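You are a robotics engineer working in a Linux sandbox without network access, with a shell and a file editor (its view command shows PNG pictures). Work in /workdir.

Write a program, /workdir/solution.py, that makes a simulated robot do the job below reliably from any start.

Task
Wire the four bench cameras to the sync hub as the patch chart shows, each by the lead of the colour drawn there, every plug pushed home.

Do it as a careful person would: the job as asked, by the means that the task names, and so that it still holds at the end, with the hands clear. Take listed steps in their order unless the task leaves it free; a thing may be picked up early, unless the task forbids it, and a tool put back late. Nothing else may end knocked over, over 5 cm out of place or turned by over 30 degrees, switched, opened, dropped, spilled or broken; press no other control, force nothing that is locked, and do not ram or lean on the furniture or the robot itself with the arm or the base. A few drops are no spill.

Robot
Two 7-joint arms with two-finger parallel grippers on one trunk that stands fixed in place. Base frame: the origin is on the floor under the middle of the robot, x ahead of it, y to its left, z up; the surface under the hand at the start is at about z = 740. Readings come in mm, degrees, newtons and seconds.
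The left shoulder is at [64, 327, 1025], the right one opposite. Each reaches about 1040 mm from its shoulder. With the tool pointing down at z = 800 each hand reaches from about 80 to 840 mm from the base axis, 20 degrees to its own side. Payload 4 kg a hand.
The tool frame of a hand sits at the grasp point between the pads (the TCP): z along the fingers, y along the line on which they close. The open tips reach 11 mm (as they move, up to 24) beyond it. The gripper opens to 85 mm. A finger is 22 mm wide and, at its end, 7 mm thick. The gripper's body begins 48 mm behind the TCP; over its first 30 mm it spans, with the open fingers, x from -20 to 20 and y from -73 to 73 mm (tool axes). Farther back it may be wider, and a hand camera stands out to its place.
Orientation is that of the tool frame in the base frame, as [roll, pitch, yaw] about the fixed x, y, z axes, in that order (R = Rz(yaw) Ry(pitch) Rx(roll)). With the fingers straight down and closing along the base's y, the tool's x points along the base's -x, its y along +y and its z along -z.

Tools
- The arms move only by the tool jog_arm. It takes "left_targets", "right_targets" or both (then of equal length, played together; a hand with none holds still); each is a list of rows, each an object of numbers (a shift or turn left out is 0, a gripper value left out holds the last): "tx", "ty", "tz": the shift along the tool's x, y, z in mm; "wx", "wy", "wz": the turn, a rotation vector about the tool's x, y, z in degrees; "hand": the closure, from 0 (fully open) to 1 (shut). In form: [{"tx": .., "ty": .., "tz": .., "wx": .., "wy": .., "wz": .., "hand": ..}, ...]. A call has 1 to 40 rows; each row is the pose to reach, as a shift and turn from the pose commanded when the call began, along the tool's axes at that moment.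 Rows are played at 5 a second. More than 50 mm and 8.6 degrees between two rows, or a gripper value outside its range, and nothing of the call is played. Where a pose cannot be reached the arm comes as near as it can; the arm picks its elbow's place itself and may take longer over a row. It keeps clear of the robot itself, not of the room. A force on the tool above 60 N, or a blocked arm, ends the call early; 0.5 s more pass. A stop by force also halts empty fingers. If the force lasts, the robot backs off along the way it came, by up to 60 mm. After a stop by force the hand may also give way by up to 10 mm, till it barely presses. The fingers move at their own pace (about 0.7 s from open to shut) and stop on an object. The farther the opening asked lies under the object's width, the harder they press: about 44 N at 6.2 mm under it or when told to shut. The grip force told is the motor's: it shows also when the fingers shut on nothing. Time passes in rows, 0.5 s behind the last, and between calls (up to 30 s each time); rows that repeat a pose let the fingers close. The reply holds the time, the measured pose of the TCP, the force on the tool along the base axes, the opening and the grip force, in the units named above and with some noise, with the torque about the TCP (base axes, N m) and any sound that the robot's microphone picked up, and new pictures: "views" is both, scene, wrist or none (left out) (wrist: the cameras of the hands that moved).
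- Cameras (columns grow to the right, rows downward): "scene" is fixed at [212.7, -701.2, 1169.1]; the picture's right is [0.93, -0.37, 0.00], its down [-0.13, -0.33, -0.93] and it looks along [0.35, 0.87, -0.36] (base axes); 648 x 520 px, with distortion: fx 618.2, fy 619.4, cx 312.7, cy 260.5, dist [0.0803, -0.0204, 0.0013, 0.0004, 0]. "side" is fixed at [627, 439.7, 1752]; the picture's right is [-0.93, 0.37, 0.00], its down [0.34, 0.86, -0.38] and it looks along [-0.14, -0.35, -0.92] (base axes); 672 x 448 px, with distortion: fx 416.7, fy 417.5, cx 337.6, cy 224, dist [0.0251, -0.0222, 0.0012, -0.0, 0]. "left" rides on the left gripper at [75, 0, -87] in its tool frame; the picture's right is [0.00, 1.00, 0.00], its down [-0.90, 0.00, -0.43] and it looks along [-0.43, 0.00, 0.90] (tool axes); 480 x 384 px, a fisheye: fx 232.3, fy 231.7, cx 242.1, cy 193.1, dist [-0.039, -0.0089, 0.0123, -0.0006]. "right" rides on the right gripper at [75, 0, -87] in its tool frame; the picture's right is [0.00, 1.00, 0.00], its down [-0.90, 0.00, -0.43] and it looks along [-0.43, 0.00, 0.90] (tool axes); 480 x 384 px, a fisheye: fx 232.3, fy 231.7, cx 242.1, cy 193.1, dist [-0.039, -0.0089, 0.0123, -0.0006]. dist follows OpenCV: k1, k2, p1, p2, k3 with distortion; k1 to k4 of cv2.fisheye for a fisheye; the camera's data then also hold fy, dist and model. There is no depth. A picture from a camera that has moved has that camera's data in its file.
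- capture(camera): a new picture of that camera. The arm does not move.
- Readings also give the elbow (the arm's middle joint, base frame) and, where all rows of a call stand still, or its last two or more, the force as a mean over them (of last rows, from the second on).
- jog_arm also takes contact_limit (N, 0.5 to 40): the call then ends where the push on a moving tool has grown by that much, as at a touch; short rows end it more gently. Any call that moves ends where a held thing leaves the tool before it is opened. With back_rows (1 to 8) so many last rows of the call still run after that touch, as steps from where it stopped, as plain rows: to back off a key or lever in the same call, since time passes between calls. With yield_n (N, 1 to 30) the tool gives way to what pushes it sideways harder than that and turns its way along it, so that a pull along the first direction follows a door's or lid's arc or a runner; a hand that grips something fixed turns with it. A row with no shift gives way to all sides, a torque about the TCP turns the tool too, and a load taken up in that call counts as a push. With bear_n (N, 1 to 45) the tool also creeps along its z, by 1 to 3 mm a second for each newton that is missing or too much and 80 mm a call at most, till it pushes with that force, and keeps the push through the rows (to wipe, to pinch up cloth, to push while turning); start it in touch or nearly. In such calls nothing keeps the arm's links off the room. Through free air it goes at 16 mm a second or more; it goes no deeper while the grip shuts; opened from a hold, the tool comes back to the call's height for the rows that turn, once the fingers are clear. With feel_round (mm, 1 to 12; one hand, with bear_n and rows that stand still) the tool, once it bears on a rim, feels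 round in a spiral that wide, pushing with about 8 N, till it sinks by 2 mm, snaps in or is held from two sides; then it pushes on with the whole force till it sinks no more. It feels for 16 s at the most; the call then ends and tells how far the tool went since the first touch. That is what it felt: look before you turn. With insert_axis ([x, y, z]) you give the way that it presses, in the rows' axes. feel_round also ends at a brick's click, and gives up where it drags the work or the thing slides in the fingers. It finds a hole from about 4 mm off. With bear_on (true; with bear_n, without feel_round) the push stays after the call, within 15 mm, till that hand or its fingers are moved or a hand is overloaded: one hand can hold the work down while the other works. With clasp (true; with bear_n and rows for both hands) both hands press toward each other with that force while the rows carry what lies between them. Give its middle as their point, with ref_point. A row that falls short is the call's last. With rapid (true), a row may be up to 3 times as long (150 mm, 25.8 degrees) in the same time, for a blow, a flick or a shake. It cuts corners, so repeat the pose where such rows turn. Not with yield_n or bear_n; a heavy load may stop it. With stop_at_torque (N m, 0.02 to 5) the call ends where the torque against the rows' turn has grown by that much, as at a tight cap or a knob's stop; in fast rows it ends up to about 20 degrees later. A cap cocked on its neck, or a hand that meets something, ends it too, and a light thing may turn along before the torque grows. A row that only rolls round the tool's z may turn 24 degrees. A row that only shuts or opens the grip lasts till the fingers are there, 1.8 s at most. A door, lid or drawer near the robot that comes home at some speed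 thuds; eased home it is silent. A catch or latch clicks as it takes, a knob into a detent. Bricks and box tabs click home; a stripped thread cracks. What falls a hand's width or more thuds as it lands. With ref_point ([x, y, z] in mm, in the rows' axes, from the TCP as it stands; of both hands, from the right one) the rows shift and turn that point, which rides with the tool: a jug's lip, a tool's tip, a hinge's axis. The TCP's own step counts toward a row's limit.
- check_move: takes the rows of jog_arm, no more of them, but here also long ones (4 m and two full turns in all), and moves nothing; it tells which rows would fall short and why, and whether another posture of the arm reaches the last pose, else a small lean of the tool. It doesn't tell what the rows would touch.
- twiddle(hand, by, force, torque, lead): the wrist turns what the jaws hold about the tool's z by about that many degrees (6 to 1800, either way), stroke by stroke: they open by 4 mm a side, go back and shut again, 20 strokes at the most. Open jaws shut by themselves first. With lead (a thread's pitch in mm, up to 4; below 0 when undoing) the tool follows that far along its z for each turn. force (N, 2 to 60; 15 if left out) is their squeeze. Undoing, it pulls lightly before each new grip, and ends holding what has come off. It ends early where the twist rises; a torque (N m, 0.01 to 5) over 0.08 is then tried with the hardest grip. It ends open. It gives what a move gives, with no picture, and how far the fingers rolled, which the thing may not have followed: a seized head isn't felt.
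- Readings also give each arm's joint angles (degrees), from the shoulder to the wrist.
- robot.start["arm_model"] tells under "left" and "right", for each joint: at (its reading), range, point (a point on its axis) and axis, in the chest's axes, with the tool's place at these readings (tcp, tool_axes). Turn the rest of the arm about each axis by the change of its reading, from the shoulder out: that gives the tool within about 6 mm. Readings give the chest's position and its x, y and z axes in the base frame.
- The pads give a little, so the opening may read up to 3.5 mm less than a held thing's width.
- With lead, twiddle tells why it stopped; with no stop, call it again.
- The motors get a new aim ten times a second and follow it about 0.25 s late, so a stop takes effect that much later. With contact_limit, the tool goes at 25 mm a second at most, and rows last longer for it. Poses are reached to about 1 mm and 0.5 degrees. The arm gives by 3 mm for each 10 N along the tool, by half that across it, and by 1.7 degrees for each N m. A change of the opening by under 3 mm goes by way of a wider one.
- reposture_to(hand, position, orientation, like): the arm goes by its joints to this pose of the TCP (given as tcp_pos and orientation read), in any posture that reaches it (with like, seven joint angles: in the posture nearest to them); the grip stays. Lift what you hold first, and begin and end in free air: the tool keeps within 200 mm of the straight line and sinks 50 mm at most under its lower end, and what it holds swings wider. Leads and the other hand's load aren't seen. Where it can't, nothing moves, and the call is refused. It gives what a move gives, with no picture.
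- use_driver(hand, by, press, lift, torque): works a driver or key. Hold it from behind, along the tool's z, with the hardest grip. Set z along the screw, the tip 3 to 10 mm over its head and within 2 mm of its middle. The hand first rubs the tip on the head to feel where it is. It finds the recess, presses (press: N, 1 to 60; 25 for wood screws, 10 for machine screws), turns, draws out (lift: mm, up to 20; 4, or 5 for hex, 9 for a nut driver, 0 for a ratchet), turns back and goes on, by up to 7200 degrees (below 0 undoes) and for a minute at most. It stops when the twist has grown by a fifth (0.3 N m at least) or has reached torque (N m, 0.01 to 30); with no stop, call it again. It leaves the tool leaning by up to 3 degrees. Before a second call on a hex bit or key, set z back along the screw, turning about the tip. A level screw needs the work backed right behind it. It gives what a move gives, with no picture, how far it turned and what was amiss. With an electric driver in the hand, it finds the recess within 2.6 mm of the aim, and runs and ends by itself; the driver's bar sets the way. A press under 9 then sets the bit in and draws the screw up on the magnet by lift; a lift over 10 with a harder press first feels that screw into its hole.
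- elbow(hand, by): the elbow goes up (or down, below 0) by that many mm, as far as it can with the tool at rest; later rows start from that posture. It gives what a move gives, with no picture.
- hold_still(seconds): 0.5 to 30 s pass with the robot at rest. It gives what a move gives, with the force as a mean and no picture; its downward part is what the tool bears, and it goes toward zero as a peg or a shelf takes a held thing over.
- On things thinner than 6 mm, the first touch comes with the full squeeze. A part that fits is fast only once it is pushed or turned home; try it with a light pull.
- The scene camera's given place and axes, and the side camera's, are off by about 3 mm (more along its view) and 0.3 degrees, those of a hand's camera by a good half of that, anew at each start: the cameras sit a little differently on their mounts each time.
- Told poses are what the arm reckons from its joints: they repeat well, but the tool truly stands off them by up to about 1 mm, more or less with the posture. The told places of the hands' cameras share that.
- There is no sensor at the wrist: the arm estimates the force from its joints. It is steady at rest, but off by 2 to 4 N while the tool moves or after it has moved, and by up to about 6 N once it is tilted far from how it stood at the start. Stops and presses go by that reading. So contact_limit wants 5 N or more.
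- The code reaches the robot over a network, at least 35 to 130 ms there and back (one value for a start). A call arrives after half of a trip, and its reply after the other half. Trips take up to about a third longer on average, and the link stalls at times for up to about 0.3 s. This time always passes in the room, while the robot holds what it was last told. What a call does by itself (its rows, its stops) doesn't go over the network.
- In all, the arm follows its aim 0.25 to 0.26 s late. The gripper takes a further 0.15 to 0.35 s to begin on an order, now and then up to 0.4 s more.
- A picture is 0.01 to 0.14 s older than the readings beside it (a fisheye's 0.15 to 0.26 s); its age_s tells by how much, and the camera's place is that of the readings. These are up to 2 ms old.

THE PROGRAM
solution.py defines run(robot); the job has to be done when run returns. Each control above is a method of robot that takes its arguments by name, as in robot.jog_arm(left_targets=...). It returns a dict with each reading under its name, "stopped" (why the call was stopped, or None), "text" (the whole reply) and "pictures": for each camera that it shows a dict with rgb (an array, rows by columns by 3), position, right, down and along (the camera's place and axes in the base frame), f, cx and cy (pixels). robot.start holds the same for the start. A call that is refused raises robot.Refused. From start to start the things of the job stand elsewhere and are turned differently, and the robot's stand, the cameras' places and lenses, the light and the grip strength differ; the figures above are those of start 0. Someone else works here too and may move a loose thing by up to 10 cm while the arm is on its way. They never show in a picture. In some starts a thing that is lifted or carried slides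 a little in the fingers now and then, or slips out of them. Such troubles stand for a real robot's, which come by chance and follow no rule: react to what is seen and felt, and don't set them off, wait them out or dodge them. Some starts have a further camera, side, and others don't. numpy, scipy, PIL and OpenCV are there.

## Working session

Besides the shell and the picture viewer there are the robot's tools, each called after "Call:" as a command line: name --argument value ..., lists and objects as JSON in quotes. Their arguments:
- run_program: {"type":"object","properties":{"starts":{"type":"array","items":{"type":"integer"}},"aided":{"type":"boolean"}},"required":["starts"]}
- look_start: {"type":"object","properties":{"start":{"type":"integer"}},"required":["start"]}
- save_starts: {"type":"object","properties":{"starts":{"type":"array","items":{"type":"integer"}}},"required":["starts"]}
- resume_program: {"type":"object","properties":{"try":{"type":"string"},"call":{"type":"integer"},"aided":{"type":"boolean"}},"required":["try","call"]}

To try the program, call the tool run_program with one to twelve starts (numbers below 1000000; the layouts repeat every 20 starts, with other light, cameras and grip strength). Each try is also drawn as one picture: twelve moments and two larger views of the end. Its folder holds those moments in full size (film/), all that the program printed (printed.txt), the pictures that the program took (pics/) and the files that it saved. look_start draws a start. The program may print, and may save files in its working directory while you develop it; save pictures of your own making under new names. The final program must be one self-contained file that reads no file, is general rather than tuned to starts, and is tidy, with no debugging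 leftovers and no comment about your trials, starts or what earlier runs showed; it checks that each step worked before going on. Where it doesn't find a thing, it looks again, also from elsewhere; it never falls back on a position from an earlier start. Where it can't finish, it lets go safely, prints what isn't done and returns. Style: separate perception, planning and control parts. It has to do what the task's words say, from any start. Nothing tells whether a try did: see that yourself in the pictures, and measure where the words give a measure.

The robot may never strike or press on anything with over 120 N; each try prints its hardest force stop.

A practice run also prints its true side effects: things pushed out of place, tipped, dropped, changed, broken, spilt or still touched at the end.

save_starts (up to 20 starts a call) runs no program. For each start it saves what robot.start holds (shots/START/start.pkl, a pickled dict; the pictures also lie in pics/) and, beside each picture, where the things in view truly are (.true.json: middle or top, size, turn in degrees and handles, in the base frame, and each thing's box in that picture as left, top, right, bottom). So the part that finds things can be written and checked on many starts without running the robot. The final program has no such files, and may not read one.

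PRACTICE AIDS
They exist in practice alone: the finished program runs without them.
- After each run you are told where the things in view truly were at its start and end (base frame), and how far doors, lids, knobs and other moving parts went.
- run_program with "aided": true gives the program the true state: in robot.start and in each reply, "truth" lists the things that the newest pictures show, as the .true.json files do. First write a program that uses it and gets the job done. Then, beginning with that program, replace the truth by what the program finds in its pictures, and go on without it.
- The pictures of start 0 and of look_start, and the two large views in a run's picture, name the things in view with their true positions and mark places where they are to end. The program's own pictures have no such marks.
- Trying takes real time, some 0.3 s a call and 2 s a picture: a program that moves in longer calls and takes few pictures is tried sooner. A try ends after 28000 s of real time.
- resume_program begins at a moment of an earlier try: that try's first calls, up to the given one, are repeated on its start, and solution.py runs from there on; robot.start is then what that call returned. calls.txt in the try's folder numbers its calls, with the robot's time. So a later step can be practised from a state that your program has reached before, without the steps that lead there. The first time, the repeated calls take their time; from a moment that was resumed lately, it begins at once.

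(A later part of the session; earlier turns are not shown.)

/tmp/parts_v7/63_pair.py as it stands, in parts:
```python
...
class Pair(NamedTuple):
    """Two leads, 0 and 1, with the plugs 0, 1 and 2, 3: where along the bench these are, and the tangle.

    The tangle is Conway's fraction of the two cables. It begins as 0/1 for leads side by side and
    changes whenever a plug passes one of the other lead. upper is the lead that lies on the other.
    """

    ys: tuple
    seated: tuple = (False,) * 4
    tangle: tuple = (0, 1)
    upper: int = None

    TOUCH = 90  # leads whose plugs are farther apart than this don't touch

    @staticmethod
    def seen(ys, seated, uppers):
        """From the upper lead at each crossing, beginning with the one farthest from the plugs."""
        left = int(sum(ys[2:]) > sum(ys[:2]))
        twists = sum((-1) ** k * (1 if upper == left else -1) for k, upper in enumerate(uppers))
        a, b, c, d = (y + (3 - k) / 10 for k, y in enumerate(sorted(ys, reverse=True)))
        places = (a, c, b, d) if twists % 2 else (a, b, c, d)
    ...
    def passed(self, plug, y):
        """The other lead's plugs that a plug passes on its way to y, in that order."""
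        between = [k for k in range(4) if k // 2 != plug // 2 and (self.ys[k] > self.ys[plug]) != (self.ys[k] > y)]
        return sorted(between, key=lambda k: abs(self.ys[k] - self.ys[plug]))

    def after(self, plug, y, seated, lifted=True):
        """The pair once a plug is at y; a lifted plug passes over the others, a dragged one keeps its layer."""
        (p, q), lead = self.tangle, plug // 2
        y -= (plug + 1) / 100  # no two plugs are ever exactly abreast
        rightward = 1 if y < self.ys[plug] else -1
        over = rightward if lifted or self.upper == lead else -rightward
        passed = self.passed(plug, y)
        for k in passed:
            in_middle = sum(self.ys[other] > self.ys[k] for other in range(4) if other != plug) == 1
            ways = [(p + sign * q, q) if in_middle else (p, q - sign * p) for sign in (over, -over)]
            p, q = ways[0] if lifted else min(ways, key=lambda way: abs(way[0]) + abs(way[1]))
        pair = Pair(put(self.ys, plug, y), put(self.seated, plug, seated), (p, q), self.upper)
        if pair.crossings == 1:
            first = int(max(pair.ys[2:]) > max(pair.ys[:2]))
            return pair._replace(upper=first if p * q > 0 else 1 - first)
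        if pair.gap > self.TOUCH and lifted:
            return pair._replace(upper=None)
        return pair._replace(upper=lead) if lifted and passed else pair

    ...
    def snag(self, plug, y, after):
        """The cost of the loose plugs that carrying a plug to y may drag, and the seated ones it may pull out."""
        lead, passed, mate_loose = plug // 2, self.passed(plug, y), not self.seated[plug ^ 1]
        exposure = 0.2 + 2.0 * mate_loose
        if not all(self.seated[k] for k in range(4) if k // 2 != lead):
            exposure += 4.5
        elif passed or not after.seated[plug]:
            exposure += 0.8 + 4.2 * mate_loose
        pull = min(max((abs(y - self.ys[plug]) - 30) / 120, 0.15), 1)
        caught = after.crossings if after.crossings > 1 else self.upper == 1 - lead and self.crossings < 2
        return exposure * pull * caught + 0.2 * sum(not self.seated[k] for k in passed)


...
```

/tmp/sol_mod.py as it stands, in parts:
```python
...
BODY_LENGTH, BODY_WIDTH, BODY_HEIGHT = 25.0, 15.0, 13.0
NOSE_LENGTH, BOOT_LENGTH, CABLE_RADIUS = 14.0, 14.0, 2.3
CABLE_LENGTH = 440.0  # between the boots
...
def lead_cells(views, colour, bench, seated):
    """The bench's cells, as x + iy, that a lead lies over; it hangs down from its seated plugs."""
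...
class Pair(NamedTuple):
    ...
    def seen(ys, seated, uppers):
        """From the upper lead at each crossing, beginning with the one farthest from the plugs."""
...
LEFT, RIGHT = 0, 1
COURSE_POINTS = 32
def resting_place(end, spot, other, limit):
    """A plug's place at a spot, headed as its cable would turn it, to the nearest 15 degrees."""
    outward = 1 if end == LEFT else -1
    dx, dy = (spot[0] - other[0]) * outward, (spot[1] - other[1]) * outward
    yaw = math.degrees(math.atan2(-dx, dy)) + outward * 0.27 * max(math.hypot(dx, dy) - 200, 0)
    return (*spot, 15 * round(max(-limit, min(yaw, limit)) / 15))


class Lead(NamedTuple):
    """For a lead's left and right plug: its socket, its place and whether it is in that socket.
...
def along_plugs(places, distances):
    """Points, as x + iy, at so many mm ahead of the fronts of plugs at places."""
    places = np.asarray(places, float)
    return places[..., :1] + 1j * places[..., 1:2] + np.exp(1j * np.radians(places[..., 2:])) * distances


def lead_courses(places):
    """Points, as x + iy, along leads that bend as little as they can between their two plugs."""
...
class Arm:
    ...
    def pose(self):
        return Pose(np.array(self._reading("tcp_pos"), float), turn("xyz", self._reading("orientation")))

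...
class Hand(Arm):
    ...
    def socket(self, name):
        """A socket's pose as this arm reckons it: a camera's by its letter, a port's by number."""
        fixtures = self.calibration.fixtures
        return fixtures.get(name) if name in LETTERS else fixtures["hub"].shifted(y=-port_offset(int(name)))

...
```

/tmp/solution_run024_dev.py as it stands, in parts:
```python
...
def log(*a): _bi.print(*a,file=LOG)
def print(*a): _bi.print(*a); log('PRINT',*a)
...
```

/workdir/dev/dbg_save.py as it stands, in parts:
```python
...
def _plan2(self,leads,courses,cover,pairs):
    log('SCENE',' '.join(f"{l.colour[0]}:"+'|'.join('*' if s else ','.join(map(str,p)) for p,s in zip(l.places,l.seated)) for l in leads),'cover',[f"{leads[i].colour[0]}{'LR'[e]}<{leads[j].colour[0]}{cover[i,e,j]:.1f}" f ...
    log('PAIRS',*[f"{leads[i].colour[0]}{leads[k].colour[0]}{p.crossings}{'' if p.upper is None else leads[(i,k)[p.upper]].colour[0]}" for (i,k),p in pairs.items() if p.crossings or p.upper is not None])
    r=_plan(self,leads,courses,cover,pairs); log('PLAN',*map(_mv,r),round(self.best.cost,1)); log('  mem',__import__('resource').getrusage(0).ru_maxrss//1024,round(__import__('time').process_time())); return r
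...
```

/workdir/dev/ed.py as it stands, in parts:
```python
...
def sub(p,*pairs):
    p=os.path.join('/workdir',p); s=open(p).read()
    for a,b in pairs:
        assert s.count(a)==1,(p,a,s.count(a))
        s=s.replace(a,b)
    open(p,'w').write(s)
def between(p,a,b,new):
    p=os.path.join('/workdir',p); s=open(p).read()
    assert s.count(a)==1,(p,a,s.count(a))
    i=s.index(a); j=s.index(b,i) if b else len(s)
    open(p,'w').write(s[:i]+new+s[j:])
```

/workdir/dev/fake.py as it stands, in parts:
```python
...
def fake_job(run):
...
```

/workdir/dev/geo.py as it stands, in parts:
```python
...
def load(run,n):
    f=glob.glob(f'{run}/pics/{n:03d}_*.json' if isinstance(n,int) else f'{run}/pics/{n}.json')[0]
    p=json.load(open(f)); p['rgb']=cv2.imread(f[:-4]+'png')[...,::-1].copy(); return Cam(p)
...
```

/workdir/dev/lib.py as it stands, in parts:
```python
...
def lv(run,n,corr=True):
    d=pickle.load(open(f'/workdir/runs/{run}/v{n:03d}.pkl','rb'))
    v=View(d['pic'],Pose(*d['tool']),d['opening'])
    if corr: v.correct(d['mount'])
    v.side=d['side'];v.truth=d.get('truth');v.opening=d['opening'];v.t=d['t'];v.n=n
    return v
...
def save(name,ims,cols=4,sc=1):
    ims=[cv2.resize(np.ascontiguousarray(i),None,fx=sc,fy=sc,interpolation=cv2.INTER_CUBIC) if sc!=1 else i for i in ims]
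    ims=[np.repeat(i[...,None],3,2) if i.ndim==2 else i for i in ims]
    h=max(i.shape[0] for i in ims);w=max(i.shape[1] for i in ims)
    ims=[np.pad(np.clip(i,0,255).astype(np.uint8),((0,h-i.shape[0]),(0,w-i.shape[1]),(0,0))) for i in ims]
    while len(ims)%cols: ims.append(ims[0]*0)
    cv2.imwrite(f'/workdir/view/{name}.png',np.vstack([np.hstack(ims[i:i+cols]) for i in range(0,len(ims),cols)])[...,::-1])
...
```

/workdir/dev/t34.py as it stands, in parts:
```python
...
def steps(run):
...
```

```bash
cd /workdir/dev; cat > /tmp/e.py <<'E'
from ed import *
sub('parts/63_pair.py',
("""changes whenever a plug passes one of the other lead. upper is the lead that lies on the other.
""","""changes whenever a plug passes one of the other lead. upper is the lead that lies on the other,
    or BOTH once a plug has been lifted over a lead that its own cable is still tucked under.
"""),
("""    TOUCH = 90  #""","""    BOTH = 2
    TOUCH = 90  #"""),
("""        if pair.crossings == 1:
            first = int(max(pair.ys[2:]) > max(pair.ys[:2]))
            return pair._replace(upper=first if p * q > 0 else 1 - first)
        if pair.gap > self.TOUCH and lifted:
            return pair._replace(upper=None)
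        return""","""        if pair.gap > self.TOUCH and lifted and not pair.crossings:
            return pair._replace(upper=None)
        if self.upper == self.BOTH or (lifted and passed and self.upper == 1 - lead and not self.crossings):
            return pair._replace(upper=self.BOTH)
        if pair.crossings == 1:
            first = int(max(pair.ys[2:]) > max(pair.ys[:2]))
            return pair._replace(upper=first if p * q > 0 else 1 - first)
        return"""),
("""        caught = after.crossings if after.crossings > 1 else self.upper == 1 - lead and self.crossings < 2
""","""        caught = after.crossings if after.crossings > 1 else self.upper in (1 - lead, self.BOTH) and self.crossings < 2
"""))
sub('dev/dbg_save.py',("{'' if p.upper is None else leads[(i,k)[p.upper]].colour[0]}","{'' if p.upper is None else '*' if p.upper==2 else leads[(i,k)[p.upper]].colour[0]}"))
E
PYTHONPATH=. python3 /tmp/e.py; export OMP_NUM_THREADS=1; python3 rp.py 026_start149 0 1 2 3 6 7;  python3 rp.py 024_start118 0 1 2; V=1 python3 t36.py
```

```text
0 old bRr>(-190,-192,-30) bLl>4 yRl>3 rLr>(-190,96,45) rRr>5 rLl>B bRr>D gRl>(-230,0,-45) gLl>2 gRr>C yLl>A 30.0
0 new bRr>(-190,-192,-30) bLl>4 yRl>3 rLr>(-190,96,45) rRr>5 rLl>B bRr>D gRl>(-230,0,-45) gLl>2 gRr>C yLl>A 30.0
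1 old bLl>(-150,-64,-15) yRl>3 bLl>4 rLr>(-190,96,45) rRr>5 rLl>B bRr>D gRl>(-230,0,-45) gLl>2 gRr>C yLl>A 27.3
1 new bLl>(-150,-64,-15) yRl>3 bLl>4 rLr>(-190,96,45) rRr>5 rLl>B bRr>D gRl>(-230,0,-45) gLl>2 gRr>C yLl>A 27.3
2 old yRl>3 bLl>4 rLr>(-190,96,45) rRr>5 rLl>B bRr>D gRl>(-230,0,-45) gLl>2 gRr>C yLl>A 23.5
2 new yRl>3 bLl>4 rLr>(-190,96,45) rRr>5 rLl>B bRr>D gRl>(-230,0,-45) gLl>2 gRr>C yLl>A 23.5
3 old rLr>(-150,32,30) rRr>5 rLl>B bLl>4 bRr>D gRl>(-110,32,-45) gLl>(-190,160,30) gRr>C gLl>2 yLl>A 23.7
3 new rLr>(-150,32,30) rRr>5 rLl>B bLl>4 bRr>D gRl>(-110,32,-45) gLl>(-190,160,30) gRr>C gLl>2 yLl>A 23.9
6 old yLl>(-190,256,45) bLl>4 bRr>D gRl>(-190,-32,-45) gLl>2 gRr>C yLl>A 19.6
6 new yLl>(-190,256,45) bLl>4 bRr>D gRl>(-190,-32,-45) gLl>2 gRr>C yLl>A 19.8
7 old yLl>(-110,64,45) bRr>D bLl>4 gRl>(-230,0,-45) gLl>2 gRr>C yLl>A 21.7
7 new yLl>(-230,160,45) bRr>D bLl>4 gRl>(-230,0,-45) gLl>2 gRr>C yLl>A 19.3
0 old yRl>(-190,-32,-15) bLl>4 bRr>D yRl>3 gRl>(-150,0,-45) gLl>2 gRr>C yLl>A rLr>(-190,64,45) rRr>5 rLl>B 28.1
0 new yRl>(-190,-32,-15) bLl>(-70,64,0) yRl>3 bLl>4 gRl>(-150,0,-45) gLl>2 gRr>C rRr>(-150,-288,-45) rLr>(-70,96,45) rRr>5 rLl>B bRr>D yLl>A 30.4
1 old bLl>4 bRr>D yRl>3 gRl>(-150,0,-45) gLl>2 gRr>C yLl>A rLr>(-190,64,45) rRr>5 rLl>B 25.5
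1 new bRr>(-190,-160,-45) bLl>(-70,-128,-45) yRl>3 bLl>4 gRl>(-150,-32,-45) gLl>2 gRr>C yLl>A rLr>(-190,32,45) rRr>5 rLl>B bRr>D 29.3
2 old bRr>D yRl>3 gRl>(-150,0,-45) gLl>2 gRr>C yLl>A rLr>(-190,64,45) rRr>5 rLl>B 23.4
2 new rRr>(-70,-352,15) rLr>(-190,-320,45) bRr>D yRl>3 gRl>(-150,0,-45) gLl>2 gRr>C yLl>A rLr>(-230,0,45) rRr>5 rLl>B 26.4
0 21.0 yR>3 gR>(-230,0) gL>2 gR>C yL>A bL>4 rL>(-190,64) rR>5 rL>B bR>D
1 41.2 yR>(-190,-64) bR>(-190,-224) bL>4 rL>(-150,96) rR>5 rL>B bR>D yR>(-230,-32) gR>(-110,0) gL>2 gR>C yR>3 yL>A
2 22.0 bL>4 yR>3 rL>(-70,-64) rR>(-150,-160) rL>B rR>5 bR>D gR>(-70,64) gL>(-230,128) gR>C gL>2 yL>A
3 23.8 yR>3 bL>4 rL>(-150,64) rR>5 rL>B bR>D gR>(-230,0) yL>(-230,96) gL>2 gR>C yL>A
4 23.4 bL>4 yR>3 gR>(-70,-64) gL>2 gR>C yL>A rL>(-110,0) rR>5 rL>B bR>D
5 26.9 bR>(-70,-192) bL>(-70,-96) yR>3 bL>4 rL>(-230,32) rR>5 rL>B bR>D gR>(-150,320) yL>A gR>(-230,0) gL>2 gR>C
6 36.5 yR>3 bL>(-110,32) rL>(-190,0) bL>4 bR>D rR>(-190,-288) rR>5 rL>B gR>(-70,64) gL>(-230,128) gR>C gL>2 yL>A
7 23.2 yR>3 bL>4 rR>(-150,-384) rL>(-70,-352) bR>D gR>(-150,0) gL>2 gR>C yL>A rL>(-230,0) rR>5 rL>B
8 23.2 yR>3 bL>4 rL>(-150,0) rR>5 rL>B bR>D gR>(-70,-96) gL>2 gR>C yL>A
9 30.0 bR>(-190,-192) bL>(-150,-64) yR>3 bL>4 rL>(-190,96) rR>5 rL>B bR>D gR>(-230,0) gL>2 gR>C yL>A
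10 23.4 bL>4 yR>3 yL>(-150,192) gR>(-70,-64) gL>2 gR>C yL>A rL>(-110,0) rR>5 rL>B bR>D
11 18.8 yR>3 bL>4 gR>(-70,-64) gL>2 gR>C yL>A rL>(-70,96) rR>5 rL>B bR>D
12 32.1 bR>(-150,-224) yR>3 yL>(-70,192) bL>4 gR>(-110,-64) gL>2 gR>C yL>A rL>(-190,64) rR>5 rL>B bR>D
13 20.1 yR>3 bL>4 rL>(-70,64) rR>5 rL>B bR>D gR>(-230,0) gL>2 gR>C yL>A
14 23.3 gR>(-150,288) yR>3 bL>4 gR>(-110,-64) gL>2 gR>C yL>A rL>(-230,64) rR>5 rL>B bR>D
15 21.7 yR>3 bL>4 gR>(-70,64) gL>(-150,96) gR>C gL>2 yL>A rL>(-70,96) rR>5 rL>B bR>D
16 31.0 bL>(-150,-32) bR>(-70,-128) bL>4 yR>3 rL>(-70,64) rR>5 rL>B bR>D gR>(-190,-64) gL>2 gR>C yL>A
17 27.5 bR>(-110,-224) bL>4 yR>3 rL>(-70,64) rR>5 rL>B bR>D gR>(-70,64) gL>(-230,128) gR>C gL>2 yL>A
18 32.4 yR>(-190,-64) bL>(-70,64) yR>3 bL>4 gR>(-150,0) gL>2 gR>C rR>(-150,-288) rL>(-70,96) rR>5 rL>B bR>D yL>A
19 24.2 bL>4 yR>3 yL>(-70,256) rL>(-70,96) rR>5 rL>B bR>D gL>(-110,384) gR>(-230,0) gL>2 gR>C yL>A
0:21.0 1:41.2 2:22.0 3:23.8 4:23.4 5:26.9 6:36.5 7:23.2 8:23.2 9:30.0 10:23.4 11:18.8 12:32.1 13:20.1 14:23.3 15:21.7 16:31.0 17:27.5 18:32.4 19:24.2 | mean 26.29 time 12.8
```

```bash
cd /workdir; sed -n 1,258p parts/50_leads.py
```

```text
# ======================================================================================
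# Perception: the leads
# ======================================================================================

TRACE_STEP = 5.0


def plug_pieces():
    """Convex pieces of a plug's coloured part: body, boot and the start of the cable."""
    angles = np.radians(np.arange(0, 360, 30))
    ring = np.stack([0 * angles, np.cos(angles), np.sin(angles)], axis=1)

    def cone(x0, r0, x1, r1):
        return np.vstack([ring * r0 + [x0, 0, 0], ring * r1 + [x1, 0, 0]])

    half, bevel = np.array([BODY_LENGTH, BODY_WIDTH, BODY_HEIGHT]) / 2, 1.0
    body = np.vstack([box_corners(*[(-h, h) for h in half - bevel * (1 - axis)]) for axis in np.eye(3)])
    end = -BODY_LENGTH - BOOT_LENGTH
    return [body - [half[0], 0, 0], cone(-BODY_LENGTH, 4.8, end, 3.0),
            cone(end, CABLE_RADIUS, end - 8, CABLE_RADIUS)]


PLUG_PIECES = plug_pieces()
PLUG_FRONT = Edges.of([([0, -4, BODY_HEIGHT / 2], [0, 4, BODY_HEIGHT / 2], [-1, 0, 0])], 1.0)


def plug_distance(view, pose, pixels, pieces=None):
    """How many pixels lie between each pixel and a plug's outline; below zero inside it."""
    distances = []
    for piece in pieces or PLUG_PIECES:
        corners = view.project(pose.world(piece))
        hull = corners[cv2.convexHull(corners.astype(np.float32), returnPoints=False)[:, 0]]
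        normals = unit(np.roll(hull, -1, axis=0) - hull)[:, ::-1] * [1, -1]
        distances.append((pixels @ normals.T - (hull * normals).sum(axis=1)).max(axis=-1))
    return np.min(distances, axis=0)


def plug_window(view, pose, rim):
    """The pixels of a box that holds a plug with a rim of so many mm, and that rim in pixels."""
    corners = view.project(pose.world(np.vstack(PLUG_PIECES)))
    rim = max(2.0, rim * view.focal[0] / np.linalg.norm(pose.p - view.pose.p))
    low, high = np.floor(corners.min(axis=0) - rim), np.ceil(corners.max(axis=0) + rim)
    return np.stack(np.meshgrid(np.arange(low[0], high[0] + 1), np.arange(low[1], high[1] + 1)), axis=-1), rim


def match_plug(view, mask, pose, slack=0):
    """How well a colour mask fills a plug's outline and leaves its rim free, at best within so
    many pixels; returns that and the shift in pixels."""
    pixels, rim = plug_window(view, pose, 5.0)
    distance = plug_distance(view, pose, pixels)
    inside, around = distance < 0, (distance > 0.5) & (distance < rim + 0.5)
    weights = (inside / max(inside.sum(), 1) - around / around.sum()).astype(np.float32)
    size = np.array(weights.shape[::-1]) + 2 * slack
    window = cv2.warpAffine(mask, np.c_[np.eye(2), slack - pixels[0, 0]], tuple(size))
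    _, score, _, place = cv2.minMaxLoc(cv2.matchTemplate(window, weights, cv2.TM_CCORR))
    return score, np.array(place, float) - slack


def shows_plug(views, colour, pose):
    """Whether a picture shows a plug of a colour at about a pose."""
    return any(match_plug(view, view.mask(colour) * view.clear, pose.shifted(x=x), 1)[0] > 0.4
               for view in views for x in (0, -6) if np.linalg.norm(view.pose.p - pose.p) < 560)


def fit_plug(view, colour, pose_of, values, stiffness=0.02):
    """Adjust the values that give a plug's pose till its outline fits the picture.

    Returns the values and how well the two then overlap, from 0 to 1.
    """
    mask, first = view.mask(colour), np.array(values, float)
    open_to_view = view.inside * (view.other_leads(colour) < 0.15)
    fitted = np.r_[first, 0.0]
    for _ in range(2):
        pose = pose_of(fitted[:-1])
        pixels, rim = plug_window(view, pose, 4.0)
        near = plug_distance(view, pose, pixels, PLUG_PIECES[:2]) < rim
        pixels = pixels[near & (view.read(open_to_view, pixels) > 0.5)]
        if len(pixels) < 0.5 * near.sum():
            return first, 0.0
        seen = view.read(mask, pixels)

        def cover(v):
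            return 0.5 - 0.5 * np.tanh((plug_distance(view, pose_of(v[:-1]), pixels) - v[-1]) / 0.9)

        fitted = least_squares(lambda v: np.r_[cover(v) - seen, (v[:-1] - first) * stiffness, v[-1]],
                               fitted, loss="soft_l1", f_scale=0.3, ftol=1e-4).x
    drawn = cover(fitted)
    return fitted[:-1], float(np.minimum(drawn, seen).sum() / np.maximum(drawn, seen).sum())


def plug_advance(view, colour, pose):
    """How far ahead of a pose the picture shows a plug's front edge; None if it shows none."""
    edge = Sighting(view, view.chroma(colour), PLUG_FRONT, pose, 10)
    if edge.share < 0.6:
        return None
    here, ahead = np.median(edge.misses(pose)), np.median(edge.misses(pose.shifted(x=1)))
    return float(here / (here - ahead))


def along_strip(view, mask, pose, xs, half_width, height=0.0):
    """For places along a plug's axis, how many mm of a mask show within so far to its sides."""
    x, y = np.meshgrid(xs, np.arange(-half_width, half_width + 1))
    return view.sample(mask, pose.world(np.stack([x, y, 0 * x + height], axis=-1)))[0].sum(axis=0)


def plug_cover(view, colour, pose):
    """From 0 to 1: how much of a colour lies where the fingers would take a plug."""
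    area = along_strip(view, view.mask(colour), pose, np.arange(-36, 12), 17).sum()
    return float(np.clip((area - 20) / 80, 0, 1))


def leads_across(view, colour, pose, half_width):
    """The places along a plug's body and nose where another lead shows so near to its axis."""
    xs = np.arange(-BODY_LENGTH - 1, NOSE_LENGTH)
    return xs[along_strip(view, view.other_leads(colour), pose, xs, half_width, BODY_HEIGHT / 2 + CABLE_RADIUS) > 1.5]


class BenchMap:
    """The part of the table in front of the fixtures; a place on it is (x, y, yaw) from the hub."""

    STEP = 2.0

    def __init__(self, hub):
        self.frame = Pose.level([*hub.p[:2], hub.p[2] - SOCKET_HEIGHT], hub.yaw)
        self.cells = np.arange(-400, -1, self.STEP)[:, None] + 1j * np.arange(-590, 591, self.STEP)

    def place(self, pose):
        return tuple(map(round, [*self.frame.local(pose.p)[:2], wrap(pose.yaw - self.frame.yaw)]))

    def cell(self, pose):
        return complex(*self.frame.local(pose.p)[:2])

    def plug_at(self, place, height=BODY_HEIGHT / 2):
        return self.frame @ Pose.level([*place[:2], height], place[2])

    def points(self, height):
        return self.frame.world(np.stack(np.broadcast_arrays(self.cells.real, self.cells.imag, height), axis=-1))


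def lead_cells(views, colour, bench, seated):
    """The bench's cells, as x + iy, that a lead lies over; it hangs down from its seated plugs."""
    from_sockets = [np.abs(bench.cells - bench.cell(pose)) for pose in seated]
    nearest = np.min(from_sockets + [np.full(bench.cells.shape, np.inf)], axis=0)
    points = bench.points(np.interp(nearest, [55, 175], [SOCKET_HEIGHT, CABLE_RADIUS]))
    amounts, seen = np.array([view.sample(view.chroma(colour), points) for view in views]).swapaxes(0, 1)
    best = np.argmax(seen / [np.linalg.norm(points - view.pose.p, axis=-1) for view in views], axis=0)
    amount = np.choose(best, amounts * seen).astype(np.float32)
    pieces, _ = ndimage.label(ndimage.white_tophat(amount, 25) > 0.08, np.ones((3, 3)))
    return bench.cells[(pieces > 0) & (np.bincount(pieces.ravel())[pieces] > 30)]


def spread_over(cells, count):
    """So many of the cells, as far apart as can be."""
    chosen, distances = [], np.full(len(cells), np.inf)
    for _ in range(count):
        chosen.append(cells[distances.argmax()])
        distances = np.minimum(distances, np.abs(cells - chosen[-1]))
    return np.array(chosen)


def close_to(cells, others, distance):
    return cells[np.abs(cells[:, None] - others).min(axis=1, initial=np.inf) < distance]


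def gaps_in(cells):
    """The middles of the short stretches where a lead doesn't show."""
    tree = cKDTree(np.c_[cells.real, cells.imag])
    links = minimum_spanning_tree(tree.sparse_distance_matrix(tree, 45.0)).tocoo()
    return (cells[links.row] + cells[links.col])[links.data > 5] / 2


def upper_leads(view, colours, bench):
    """Which of two leads hides the other at each of their crossings, from the table's near edge on."""
    def shown(lead, cell):
        return view.sample(view.chroma(colours[lead]), bench.frame.world([[cell.real, cell.imag, CABLE_RADIUS]]))[0]

    cells = [lead_cells([view], colour, bench, []) for colour in colours]
    if not all(map(len, cells)):
        return []
    gaps = [close_to(gaps_in(cells[1 - upper]), cells[upper], 5) for upper in (0, 1)]
    hidden = [(gap.real, upper) for upper in (0, 1) for gap in gaps[upper]
              if not len(close_to(gaps[1 - upper], gap, 8)) or shown(upper, gap) > shown(1 - upper, gap)]
    return [upper for _, upper in sorted(hidden)]


def trace_cable(cells, place):
    """Points TRACE_STEP apart along a lead from the front of a plug at a place, as far as it shows."""
    heading, bends = np.radians(place[2] + 180), np.radians(np.arange(-40, 41, 4))
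    course = list(complex(*place[:2]) + np.exp(1j * heading) * np.arange(0, BODY_LENGTH + BOOT_LENGTH, TRACE_STEP))
    for _ in range(int(LEAD_LENGTH / TRACE_STEP) - len(course)):
        ahead = (cells - course[-1]) * np.exp(-1j * (heading + bends))[:, None]
        on_line = np.exp(-(ahead.imag / 3) ** 2) * (ahead.real > 0) * np.clip(1.3 - ahead.real / 30, 0, 1)
        support = on_line.sum(axis=1) * np.cos(bends)
        if support.max() < 1:
            break
        heading += bends[support.argmax()]
        course.append(course[-1] + TRACE_STEP * np.exp(1j * heading))
    return np.array(course)


def rear_place(cells):
    """A place from which to trace a lead that shows neither plug: just short of its rearmost bit."""
    rear = cells[cells.real.argmin()]
    return rear.real, rear.imag + BODY_LENGTH + BOOT_LENGTH, 90


def cable_offset(view, colour, pose):
    """How far to the left of a pose's axis the nearest cable of a colour runs; None if none does."""
    ys = np.arange(-20, 21)
    across = along_strip(view, view.mask(colour), pose @ Pose.level([0, 0, 0], 90), ys, 6) > 7
    strands, count = ndimage.label(across)
    return min((ys[strands == k + 1].mean() for k in range(count)), key=abs, default=None)


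def find_plugs(view, colour, bench, seated=()):
    """The plugs of one colour that lie on the table, as (score, pose), best first."""
    mask = view.mask(colour) * view.clear
    for pose in seated:
        pixels = view.project(pose.world(np.vstack(PLUG_PIECES)))
        cv2.fillConvexPoly(mask, cv2.convexHull(pixels.astype(np.int32)), 0.0)
    points = bench.points(BODY_HEIGHT / 2)
    thickness = ndimage.distance_transform_edt(view.read(mask, view.project(points)) > 0.5) * bench.STEP
    thickness *= (np.linalg.norm(points - view.pose.p, axis=-1) < 560) & (bench.cells.real > -BENCH_DEPTH - 12)

    def cable_behind(pose):
        return np.minimum(along_strip(view, mask, pose, np.arange(-60, -32), 12, -3.0) / 2, 1).mean()

    found = []
    for _ in range(6):
        cell = np.unravel_index(thickness.argmax(), thickness.shape)
        if thickness[cell] < 5.0:
            break
        middle = points[cell]
        thickness[np.linalg.norm(points - middle, axis=-1) < 20] = 0
        slack = int(12 * view.focal[0] / np.linalg.norm(middle - view.pose.p)) + 1
        poses = [Pose.level(middle, yaw).shifted(x=BODY_LENGTH / 2) for yaw in range(-180, 180, 12)]
        (score, shift), pose = max(((match_plug(view, mask, pose, slack), pose) for pose in poses),
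                                   key=lambda trial: trial[0][0] + 0.3 * cable_behind(trial[1]))
        if score < 0.5:
            continue
        per_mm = view.project(middle + np.eye(3)[:2]) - view.project(middle)
        guess = [*(pose.p[:2] + np.linalg.solve(per_mm.T, shift)), pose.yaw]
        (x, y, yaw), overlap = fit_plug(view, colour, lambda v: Pose.level([*v[:2], middle[2]], v[2]), guess)
        if overlap > 0.7:
            found.append((overlap, Pose.level([x, y, middle[2]], yaw)))
    return distinct_plugs(found)


def distinct_plugs(found):
    """Of finds, as (score, pose), the best of each group that lies on one spot."""
    kept = []
    for score, pose in sorted(found, key=lambda f: -f[0]):
        middle = pose.shifted(x=-BODY_LENGTH / 2)
        if all(middle.gap(other.shifted(x=-BODY_LENGTH / 2))[0] > 14 for _, other in kept):
            kept.append((score, pose))
    return kept
```

```bash
cd /workdir/dev; cat > /tmp/e.py <<'E'
from ed import *
between('parts/63_pair.py','        lead, passed, mate_loose =','        return exposure',
"""        lead, passed, mate_loose = plug // 2, self.passed(plug, y), not self.seated[plug ^ 1]
        exposure, laid_down = 0.2 + 2.0 * mate_loose, not after.seated[plug]
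        if laid_down or (passed and mate_loose) or not all(self.seated[k] for k in range(4) if k // 2 != lead):
            exposure += 4.5
        elif passed:
            exposure += 0.8
        pull = 1 if passed else min(max((abs(y - self.ys[plug]) - 30) / 120, 0.15), 1)
        caught = after.crossings if after.crossings > 1 else self.upper in (1 - lead, self.BOTH) and self.crossings < 2
""")
E
cat > t43.py <<'E'
# dataset of scenes with observed cells
from fake import *
from multiprocessing import Pool
def parse(l):
    out={}
    for w in l.split()[1:]:
        if w[1:2]!=':' : break
        out[w[0]]=[None if p=='*' else tuple(map(int,p.split(','))) for p in w[2:].split('|')]
    return out
def one(run):
    try: job=fake_job(run)
    except Exception: return run,[]
    S=[];looks=[]
    for l in open(f'/workdir/runs/{run}/log.txt'):
        if l.startswith('   look'): looks.append(int(l.split()[1]))
        if l.startswith('SCENE'): S.append(dict(scene=parse(l),looks=looks,bad=False,plan=None));looks=[]
        if l.startswith('PLAN') and S: S[-1]['plan']=l.split()[1]
        if S and l.startswith(('TUG','PRINT Setback')) : S[-1]['bad']=True
    for s in S:
        V=[lv(run,n) for n in s['looks'][-8:]]; V=[v for v in V if v.pose.p[2]>1100 and v.pose.R[2,2]<-.85][-2:]
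        s['cells']={};s['places']={};s['seated']={}
        for c,names in job.sockets.items():
            if c[0] not in s['scene'] or not V: continue
            pl=s['scene'][c[0]]
            seated=[job.hands[job.known[n][1][0]].socket(n) for n,p in zip(names,pl) if p is None]
            s['cells'][c[0]]=lead_cells(V,c,job.bench,seated).astype(np.complex64)
            s['places'][c[0]]=tuple(p or job.known[n][0] for n,p in zip(names,pl)); s['seated'][c[0]]=tuple(p is None for p in pl)
    return run,S
if __name__=='__main__':
    runs=[os.path.basename(r) for r in sorted(glob.glob('../runs/01[69]_start*')+glob.glob('../runs/02[046]_start*'))]
    with Pool(2) as p: R=dict(p.map(one,runs,1))
    pickle.dump(R,open('/tmp/steps.pkl','wb')); print(sum(map(len,R.values())))
E
export OMP_NUM_THREADS=1; time python3 t43.py; grep -n 'CABLE_LENGTH\|LEAD_LENGTH\|BENCH_DEPTH *=\|BOOT_LENGTH *=\|BODY_LENGTH.*=' ../parts/[1-3]*.py
```

```text
759
../parts/10_geometry.py:29:BENCH_DEPTH = 300.0  # from the fronts of the fixtures to the table's near edge
../parts/10_geometry.py:39:BODY_LENGTH, BODY_WIDTH, BODY_HEIGHT = 25.0, 15.0, 13.0
../parts/10_geometry.py:41:CABLE_LENGTH = 440.0  # between the boots
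../parts/10_geometry.py:42:LEAD_LENGTH = CABLE_LENGTH + 2 * (BODY_LENGTH + BOOT_LENGTH)
real	0m51.975s
user	1m38.915s
sys	0m2.791s
```

```bash
cd /workdir/dev; cat > t44.py <<'E'
from lib import *
R=pickle.load(open('/tmp/steps.pkl','rb'))
D=[];seen=set()
for run,S in R.items():
    for k,(a,b) in enumerate(zip(S,S[1:])):
        if a['bad'] or not a['plan'] or '>' not in a['plan']: continue
        c,end=a['plan'][0],'LR'.index(a['plan'][1]); tgt=a['plan'].split('>')[1]
        if c not in a['places'] or c not in b['places'] or len(b['cells'][c])<50: continue
        sock=tgt[0]!='('
        if sock and not b['seated'][c][end]: continue
        place=b['places'][c][end] if sock else tuple(eval(tgt))
        key=(int(run.split('start')[1])%20,tuple(s['plan'] for s in S[:k+1]))
        if key in seen: continue
        seen.add(key)
        D.append(dict(run=run,k=k,c=c,end=end,sock=sock,place=place,a=a,b=b,kind=('seat' if sock else 'lay')+('/mateseated' if a['seated'][c][1-end] else '/mateloose')))
def elastica(d):
    L=Lead(d['c'],('',''),d['a']['places'][d['c']],d['a']['seated'][d['c']]).after(d['end'],d['place'],d['sock'])
    return lead_courses([L.places])[0],L.places
def err(course,cells):
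    return np.abs(course[4:-4,None]-cells).min(axis=1)
if __name__=='__main__':
    by={}
    for d in D:
        co,pl=elastica(d); e=err(co,d['b']['cells'][d['c']]); by.setdefault(d['kind'],[]).append((e.mean(),e.max(),math.dist(pl[1-d['end']][:2],d['b']['places'][d['c']][1-d['end']][:2]),math.dist(pl[d['end']][:2],d['b']['places'][d['c']][d['end']][:2])))
    for k,v in by.items(): print(k,len(v),'mean',np.mean(v,0),'p90',np.percentile(v,90,axis=0))
    ims=[]
    rng=np.random.default_rng(0)
    for kind in by:
        for d in rng.choice([d for d in D if d['kind']==kind],8 if kind!='seat/mateseated' else 0,replace=False):
            im=np.full((200,330,3),255,np.uint8); y0=np.mean([p[1] for p in d['b']['places'][d['c']]])
            px=lambda z:np.c_[165-(z.imag-y0)/2,-z.real/2].astype(np.int32)
            for z,col in ((d['a']['cells'][d['c']],(200,200,200)),(d['b']['cells'][d['c']],(0,0,0))):
                for p in px(z): cv2.circle(im,tuple(p),0,col,1)
            for p in px(elastica(d)[0]): cv2.circle(im,tuple(p),2,(255,0,0),1)
            cv2.putText(im,d['run'][9:]+' '+str(d['k'])+' '+d['a']['plan'],(2,195),0,.4,(0,0,200),1); ims.append(im)
    save('a',ims,6)
E
python3 t44.py
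```

```text
lay/mateloose 173 mean [14.22 31.12 13.7   5.42] p90 [29.84 52.41 48.56  9.49]
seat/mateloose 185 mean [21.49 50.11 11.93  0.  ] p90 [38.01 85.36 35.66  0.  ]
seat/mateseated 162 mean [ 6.29 20.41  0.    0.  ] p90 [ 7.14 25.46  0.    0.  ]
lay/mateseated 12 mean [20.97 46.61  0.   16.89] p90 [43.1  85.66  0.   38.35]
```

View /workdir/view/a.png

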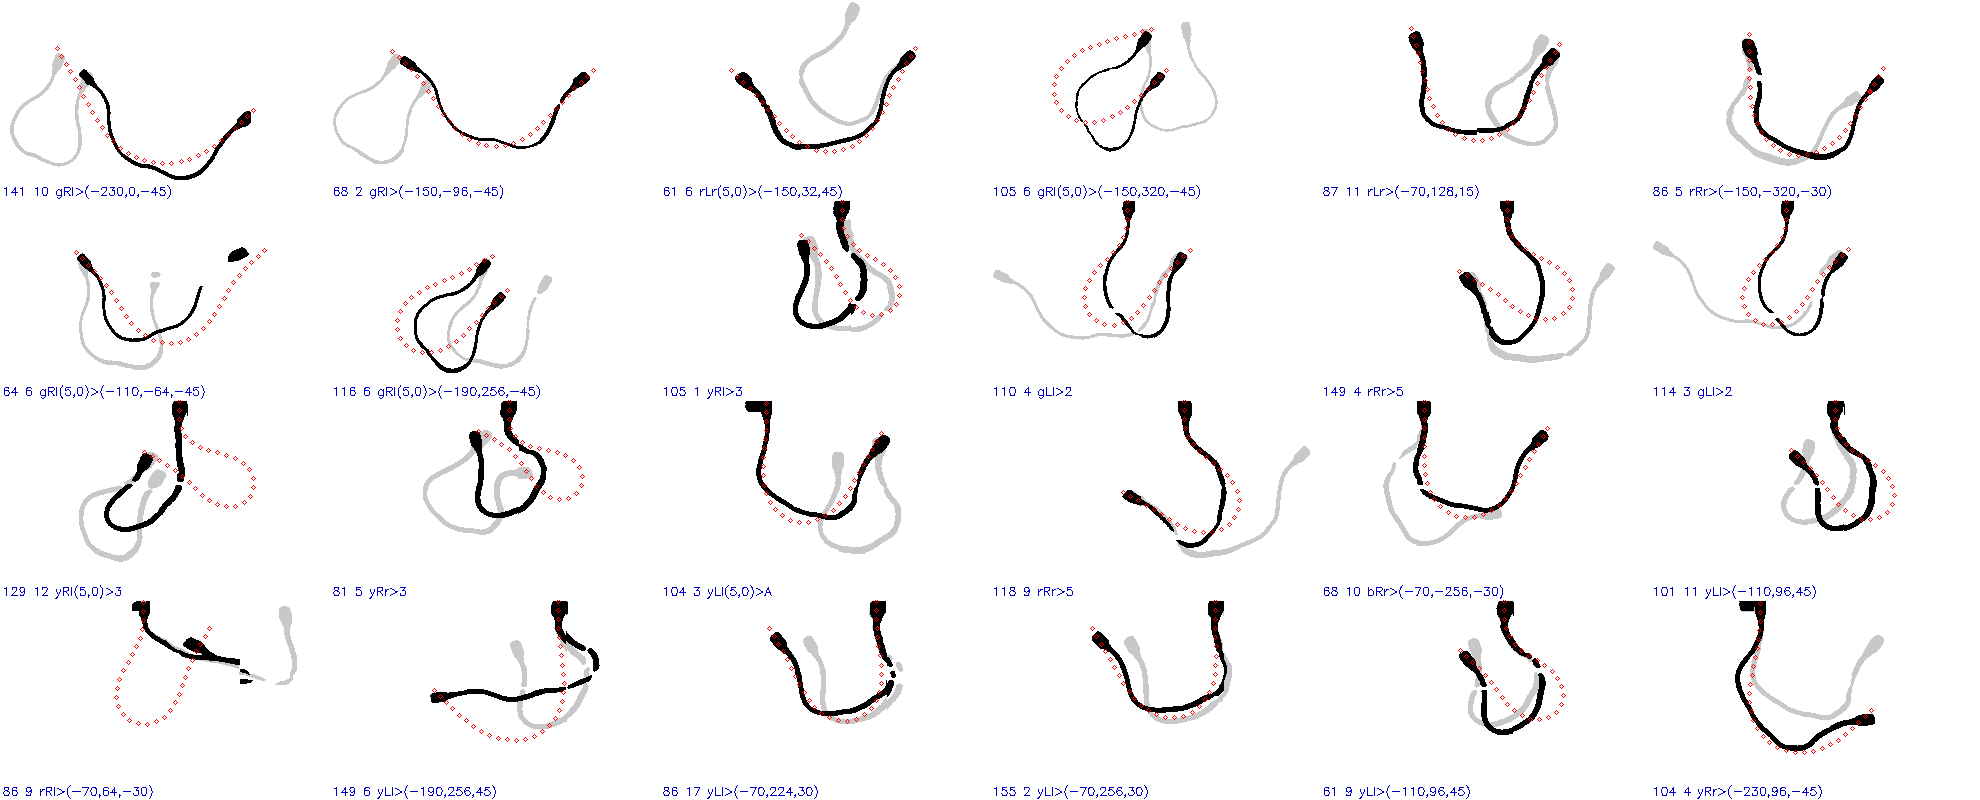

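```bash
cd /workdir/dev; cat > t45.py <<'E'
from t44 import *
from scipy.optimize import minimize,least_squares
# mate yaw regression (signs so that outward is positive)
X=[];Y=[];M=[]
for d in D:
    if 'mateloose' not in d['kind']: continue
    m=1-d['end']; o=1 if m==LEFT else -1
    old,new,p=d['a']['places'][d['c']][m],d['b']['places'][d['c']][m],d['place']; p0=d['a']['places'][d['c']][d['end']]
    dx,dy=(old[0]-p[0])*o,(old[1]-p[1])*o; ang=math.degrees(math.atan2(-dx,dy)); dist=math.hypot(dx,dy)
    if abs(new[2]-old[2])>100: continue
    X.append([o*old[2],o*ang,max(dist-200,0),1,o*p[2],dist,math.dist(p[:2],p0[:2])]);Y.append(o*new[2]);M.append([o*resting_place(m,old[:2],p,75)[2],new[0]-old[0],o*(new[1]-old[1])])
X,Y,M=map(np.array,(X,Y,M))
print('now',np.abs(M[:,0]-Y).mean(),'old',np.abs(X[:,0]-Y).mean())
for cols in ([0,1,2],[0,1,2,3],[1,2,3],[0,1,2,3,4],[0,1,2,3,4,5],[0,1,3,5]):
    r=least_squares(lambda c:X[:,cols]@c-Y,np.zeros(len(cols)),loss='soft_l1',f_scale=5); print(cols,r.x,np.abs(r.fun).mean())
for lo in range(50,450,50):
    s=(X[:,5]>=lo)&(X[:,5]<lo+50)
    if s.any(): print(lo,s.sum(),'dyaw',np.median((Y-X[:,0])[s]),'dx',np.median(M[s,1]),'dy',np.median(M[s,2]),np.percentile(np.hypot(M[s,1],M[s,2]),80))
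# shape with true places
N=COURSE_POINTS-8;share=(np.arange(N)+.5)/N
def courses(places,seated,par):
    places=np.asarray(places,float)
    plugs=along_plugs(places,np.linspace(NOSE_LENGTH,-BODY_LENGTH-BOOT_LENGTH,4))
    first,last=np.radians(places[:,0,2:]),np.radians(places[:,1,2:])
    K=np.arange(1,7); bends=np.sin(np.pi*np.outer(K,share))
    soft=(1/K**par[3])[:,None]*bends
    rest=par[0]*bends[1]+par[1]*bends[3]+par[2]*bends[5]
    base=first+np.pi+(last-first+np.pi)*share+rest
    c=np.zeros((len(places),len(K))); Ln=(CABLE_LENGTH-par[4]*10*seated.sum(1))[:,None]
    for _ in range(10):
        steps=np.exp(1j*(base+c@soft))*Ln/N
        miss=plugs[:,1,-1:]-plugs[:,0,-1:]-steps.sum(1,keepdims=True)
        e=1j*steps@soft.T; J=np.stack([e.real,e.imag],1); m=np.stack([miss.real,miss.imag],1)
        new=(J.transpose(0,2,1)@np.linalg.solve(J@J.transpose(0,2,1)+100*np.eye(2),m+J@c[...,None]))[...,0]
        c=c+np.clip(new-c,-.5,.5)
    return np.hstack([plugs[:,0],plugs[:,0,-1:]+steps.cumsum(1),plugs[:,1]])
P=np.array([d['b']['places'][d['c']] for d in D]);S=np.array([d['b']['seated'][d['c']] for d in D])
T=[cKDTree(np.c_[d['b']['cells'][d['c']].real,d['b']['cells'][d['c']].imag]) for d in D]
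kinds=np.array([d['kind'] for d in D])
def errs(C): return np.array([t.query(np.c_[c.real,c.imag][4:-4])[0].mean() for t,c in zip(T,C)])
def rep(n,C):
    e=errs(C); print(n,{k:round(e[kinds==k].mean(),1) for k in sorted(set(kinds))})
if __name__=='__main__':
    rep('now, true places',lead_courses(P))
    r=minimize(lambda p:np.minimum(errs(courses(P,S,p)),40).mean(),[-.5,.1,0,1,1],method='Nelder-Mead',options=dict(maxfev=500,initial_simplex=np.array([-.5,.1,0,1,1])+np.r_[np.zeros((1,5)),np.eye(5)*.3]))
    print(r.x); rep('fit',courses(P,S,r.x))
E
python3 t45.py
```

```text
now 19.156424581005588 old 26.837988826815643
[0, 1, 2] [0.33 0.47 0.31] 11.442523332450255
[0, 1, 2, 3] [0.3  0.46 0.3  1.99] 11.41812294975918
[1, 2, 3] [0.58 0.27 7.56] 12.319167369430577
[0, 1, 2, 3, 4] [0.29 0.29 0.36 9.07 0.46] 10.906410148348577
[0, 1, 2, 3, 4, 5] [  0.2    0.19  -0.08 -36.93   0.44   0.32] 7.898737373120054
[0, 1, 3, 5] [  0.22   0.4  -31.24   0.23] 8.685744621691377
50 24 dyaw -34.0 dx -3.0 dy -5.5 8.899994700013162
100 74 dyaw -1.0 dx 1.0 dy 0.0 9.227964275084508
150 86 dyaw -1.0 dx 1.0 dy 1.5 16.401219466856727
200 50 dyaw 7.0 dx 0.0 dy 6.5 24.365570839660464
250 22 dyaw 27.0 dx 0.0 dy 2.5 10.545089562813317
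300 20 dyaw 30.5 dx 0.0 dy 1.5 3.7788682113711083
350 74 dyaw 59.0 dx -8.5 dy -9.0 38.60379623492405
400 8 dyaw 39.5 dx -25.5 dy -42.5 59.704168285401565
now, true places {np.str_('lay/mateloose'): np.float64(8.1), np.str_('lay/mateseated'): np.float64(15.6), np.str_('seat/mateloose'): np.float64(10.9), np.str_('seat/mateseated'): np.float64(6.3)}
[-0.24 -0.25  0.12  0.55  0.55]
fit {np.str_('lay/mateloose'): np.float64(2.3), np.str_('lay/mateseated'): np.float64(9.3), np.str_('seat/mateloose'): np.float64(2.7), np.str_('seat/mateseated'): np.float64(3.1)}
```

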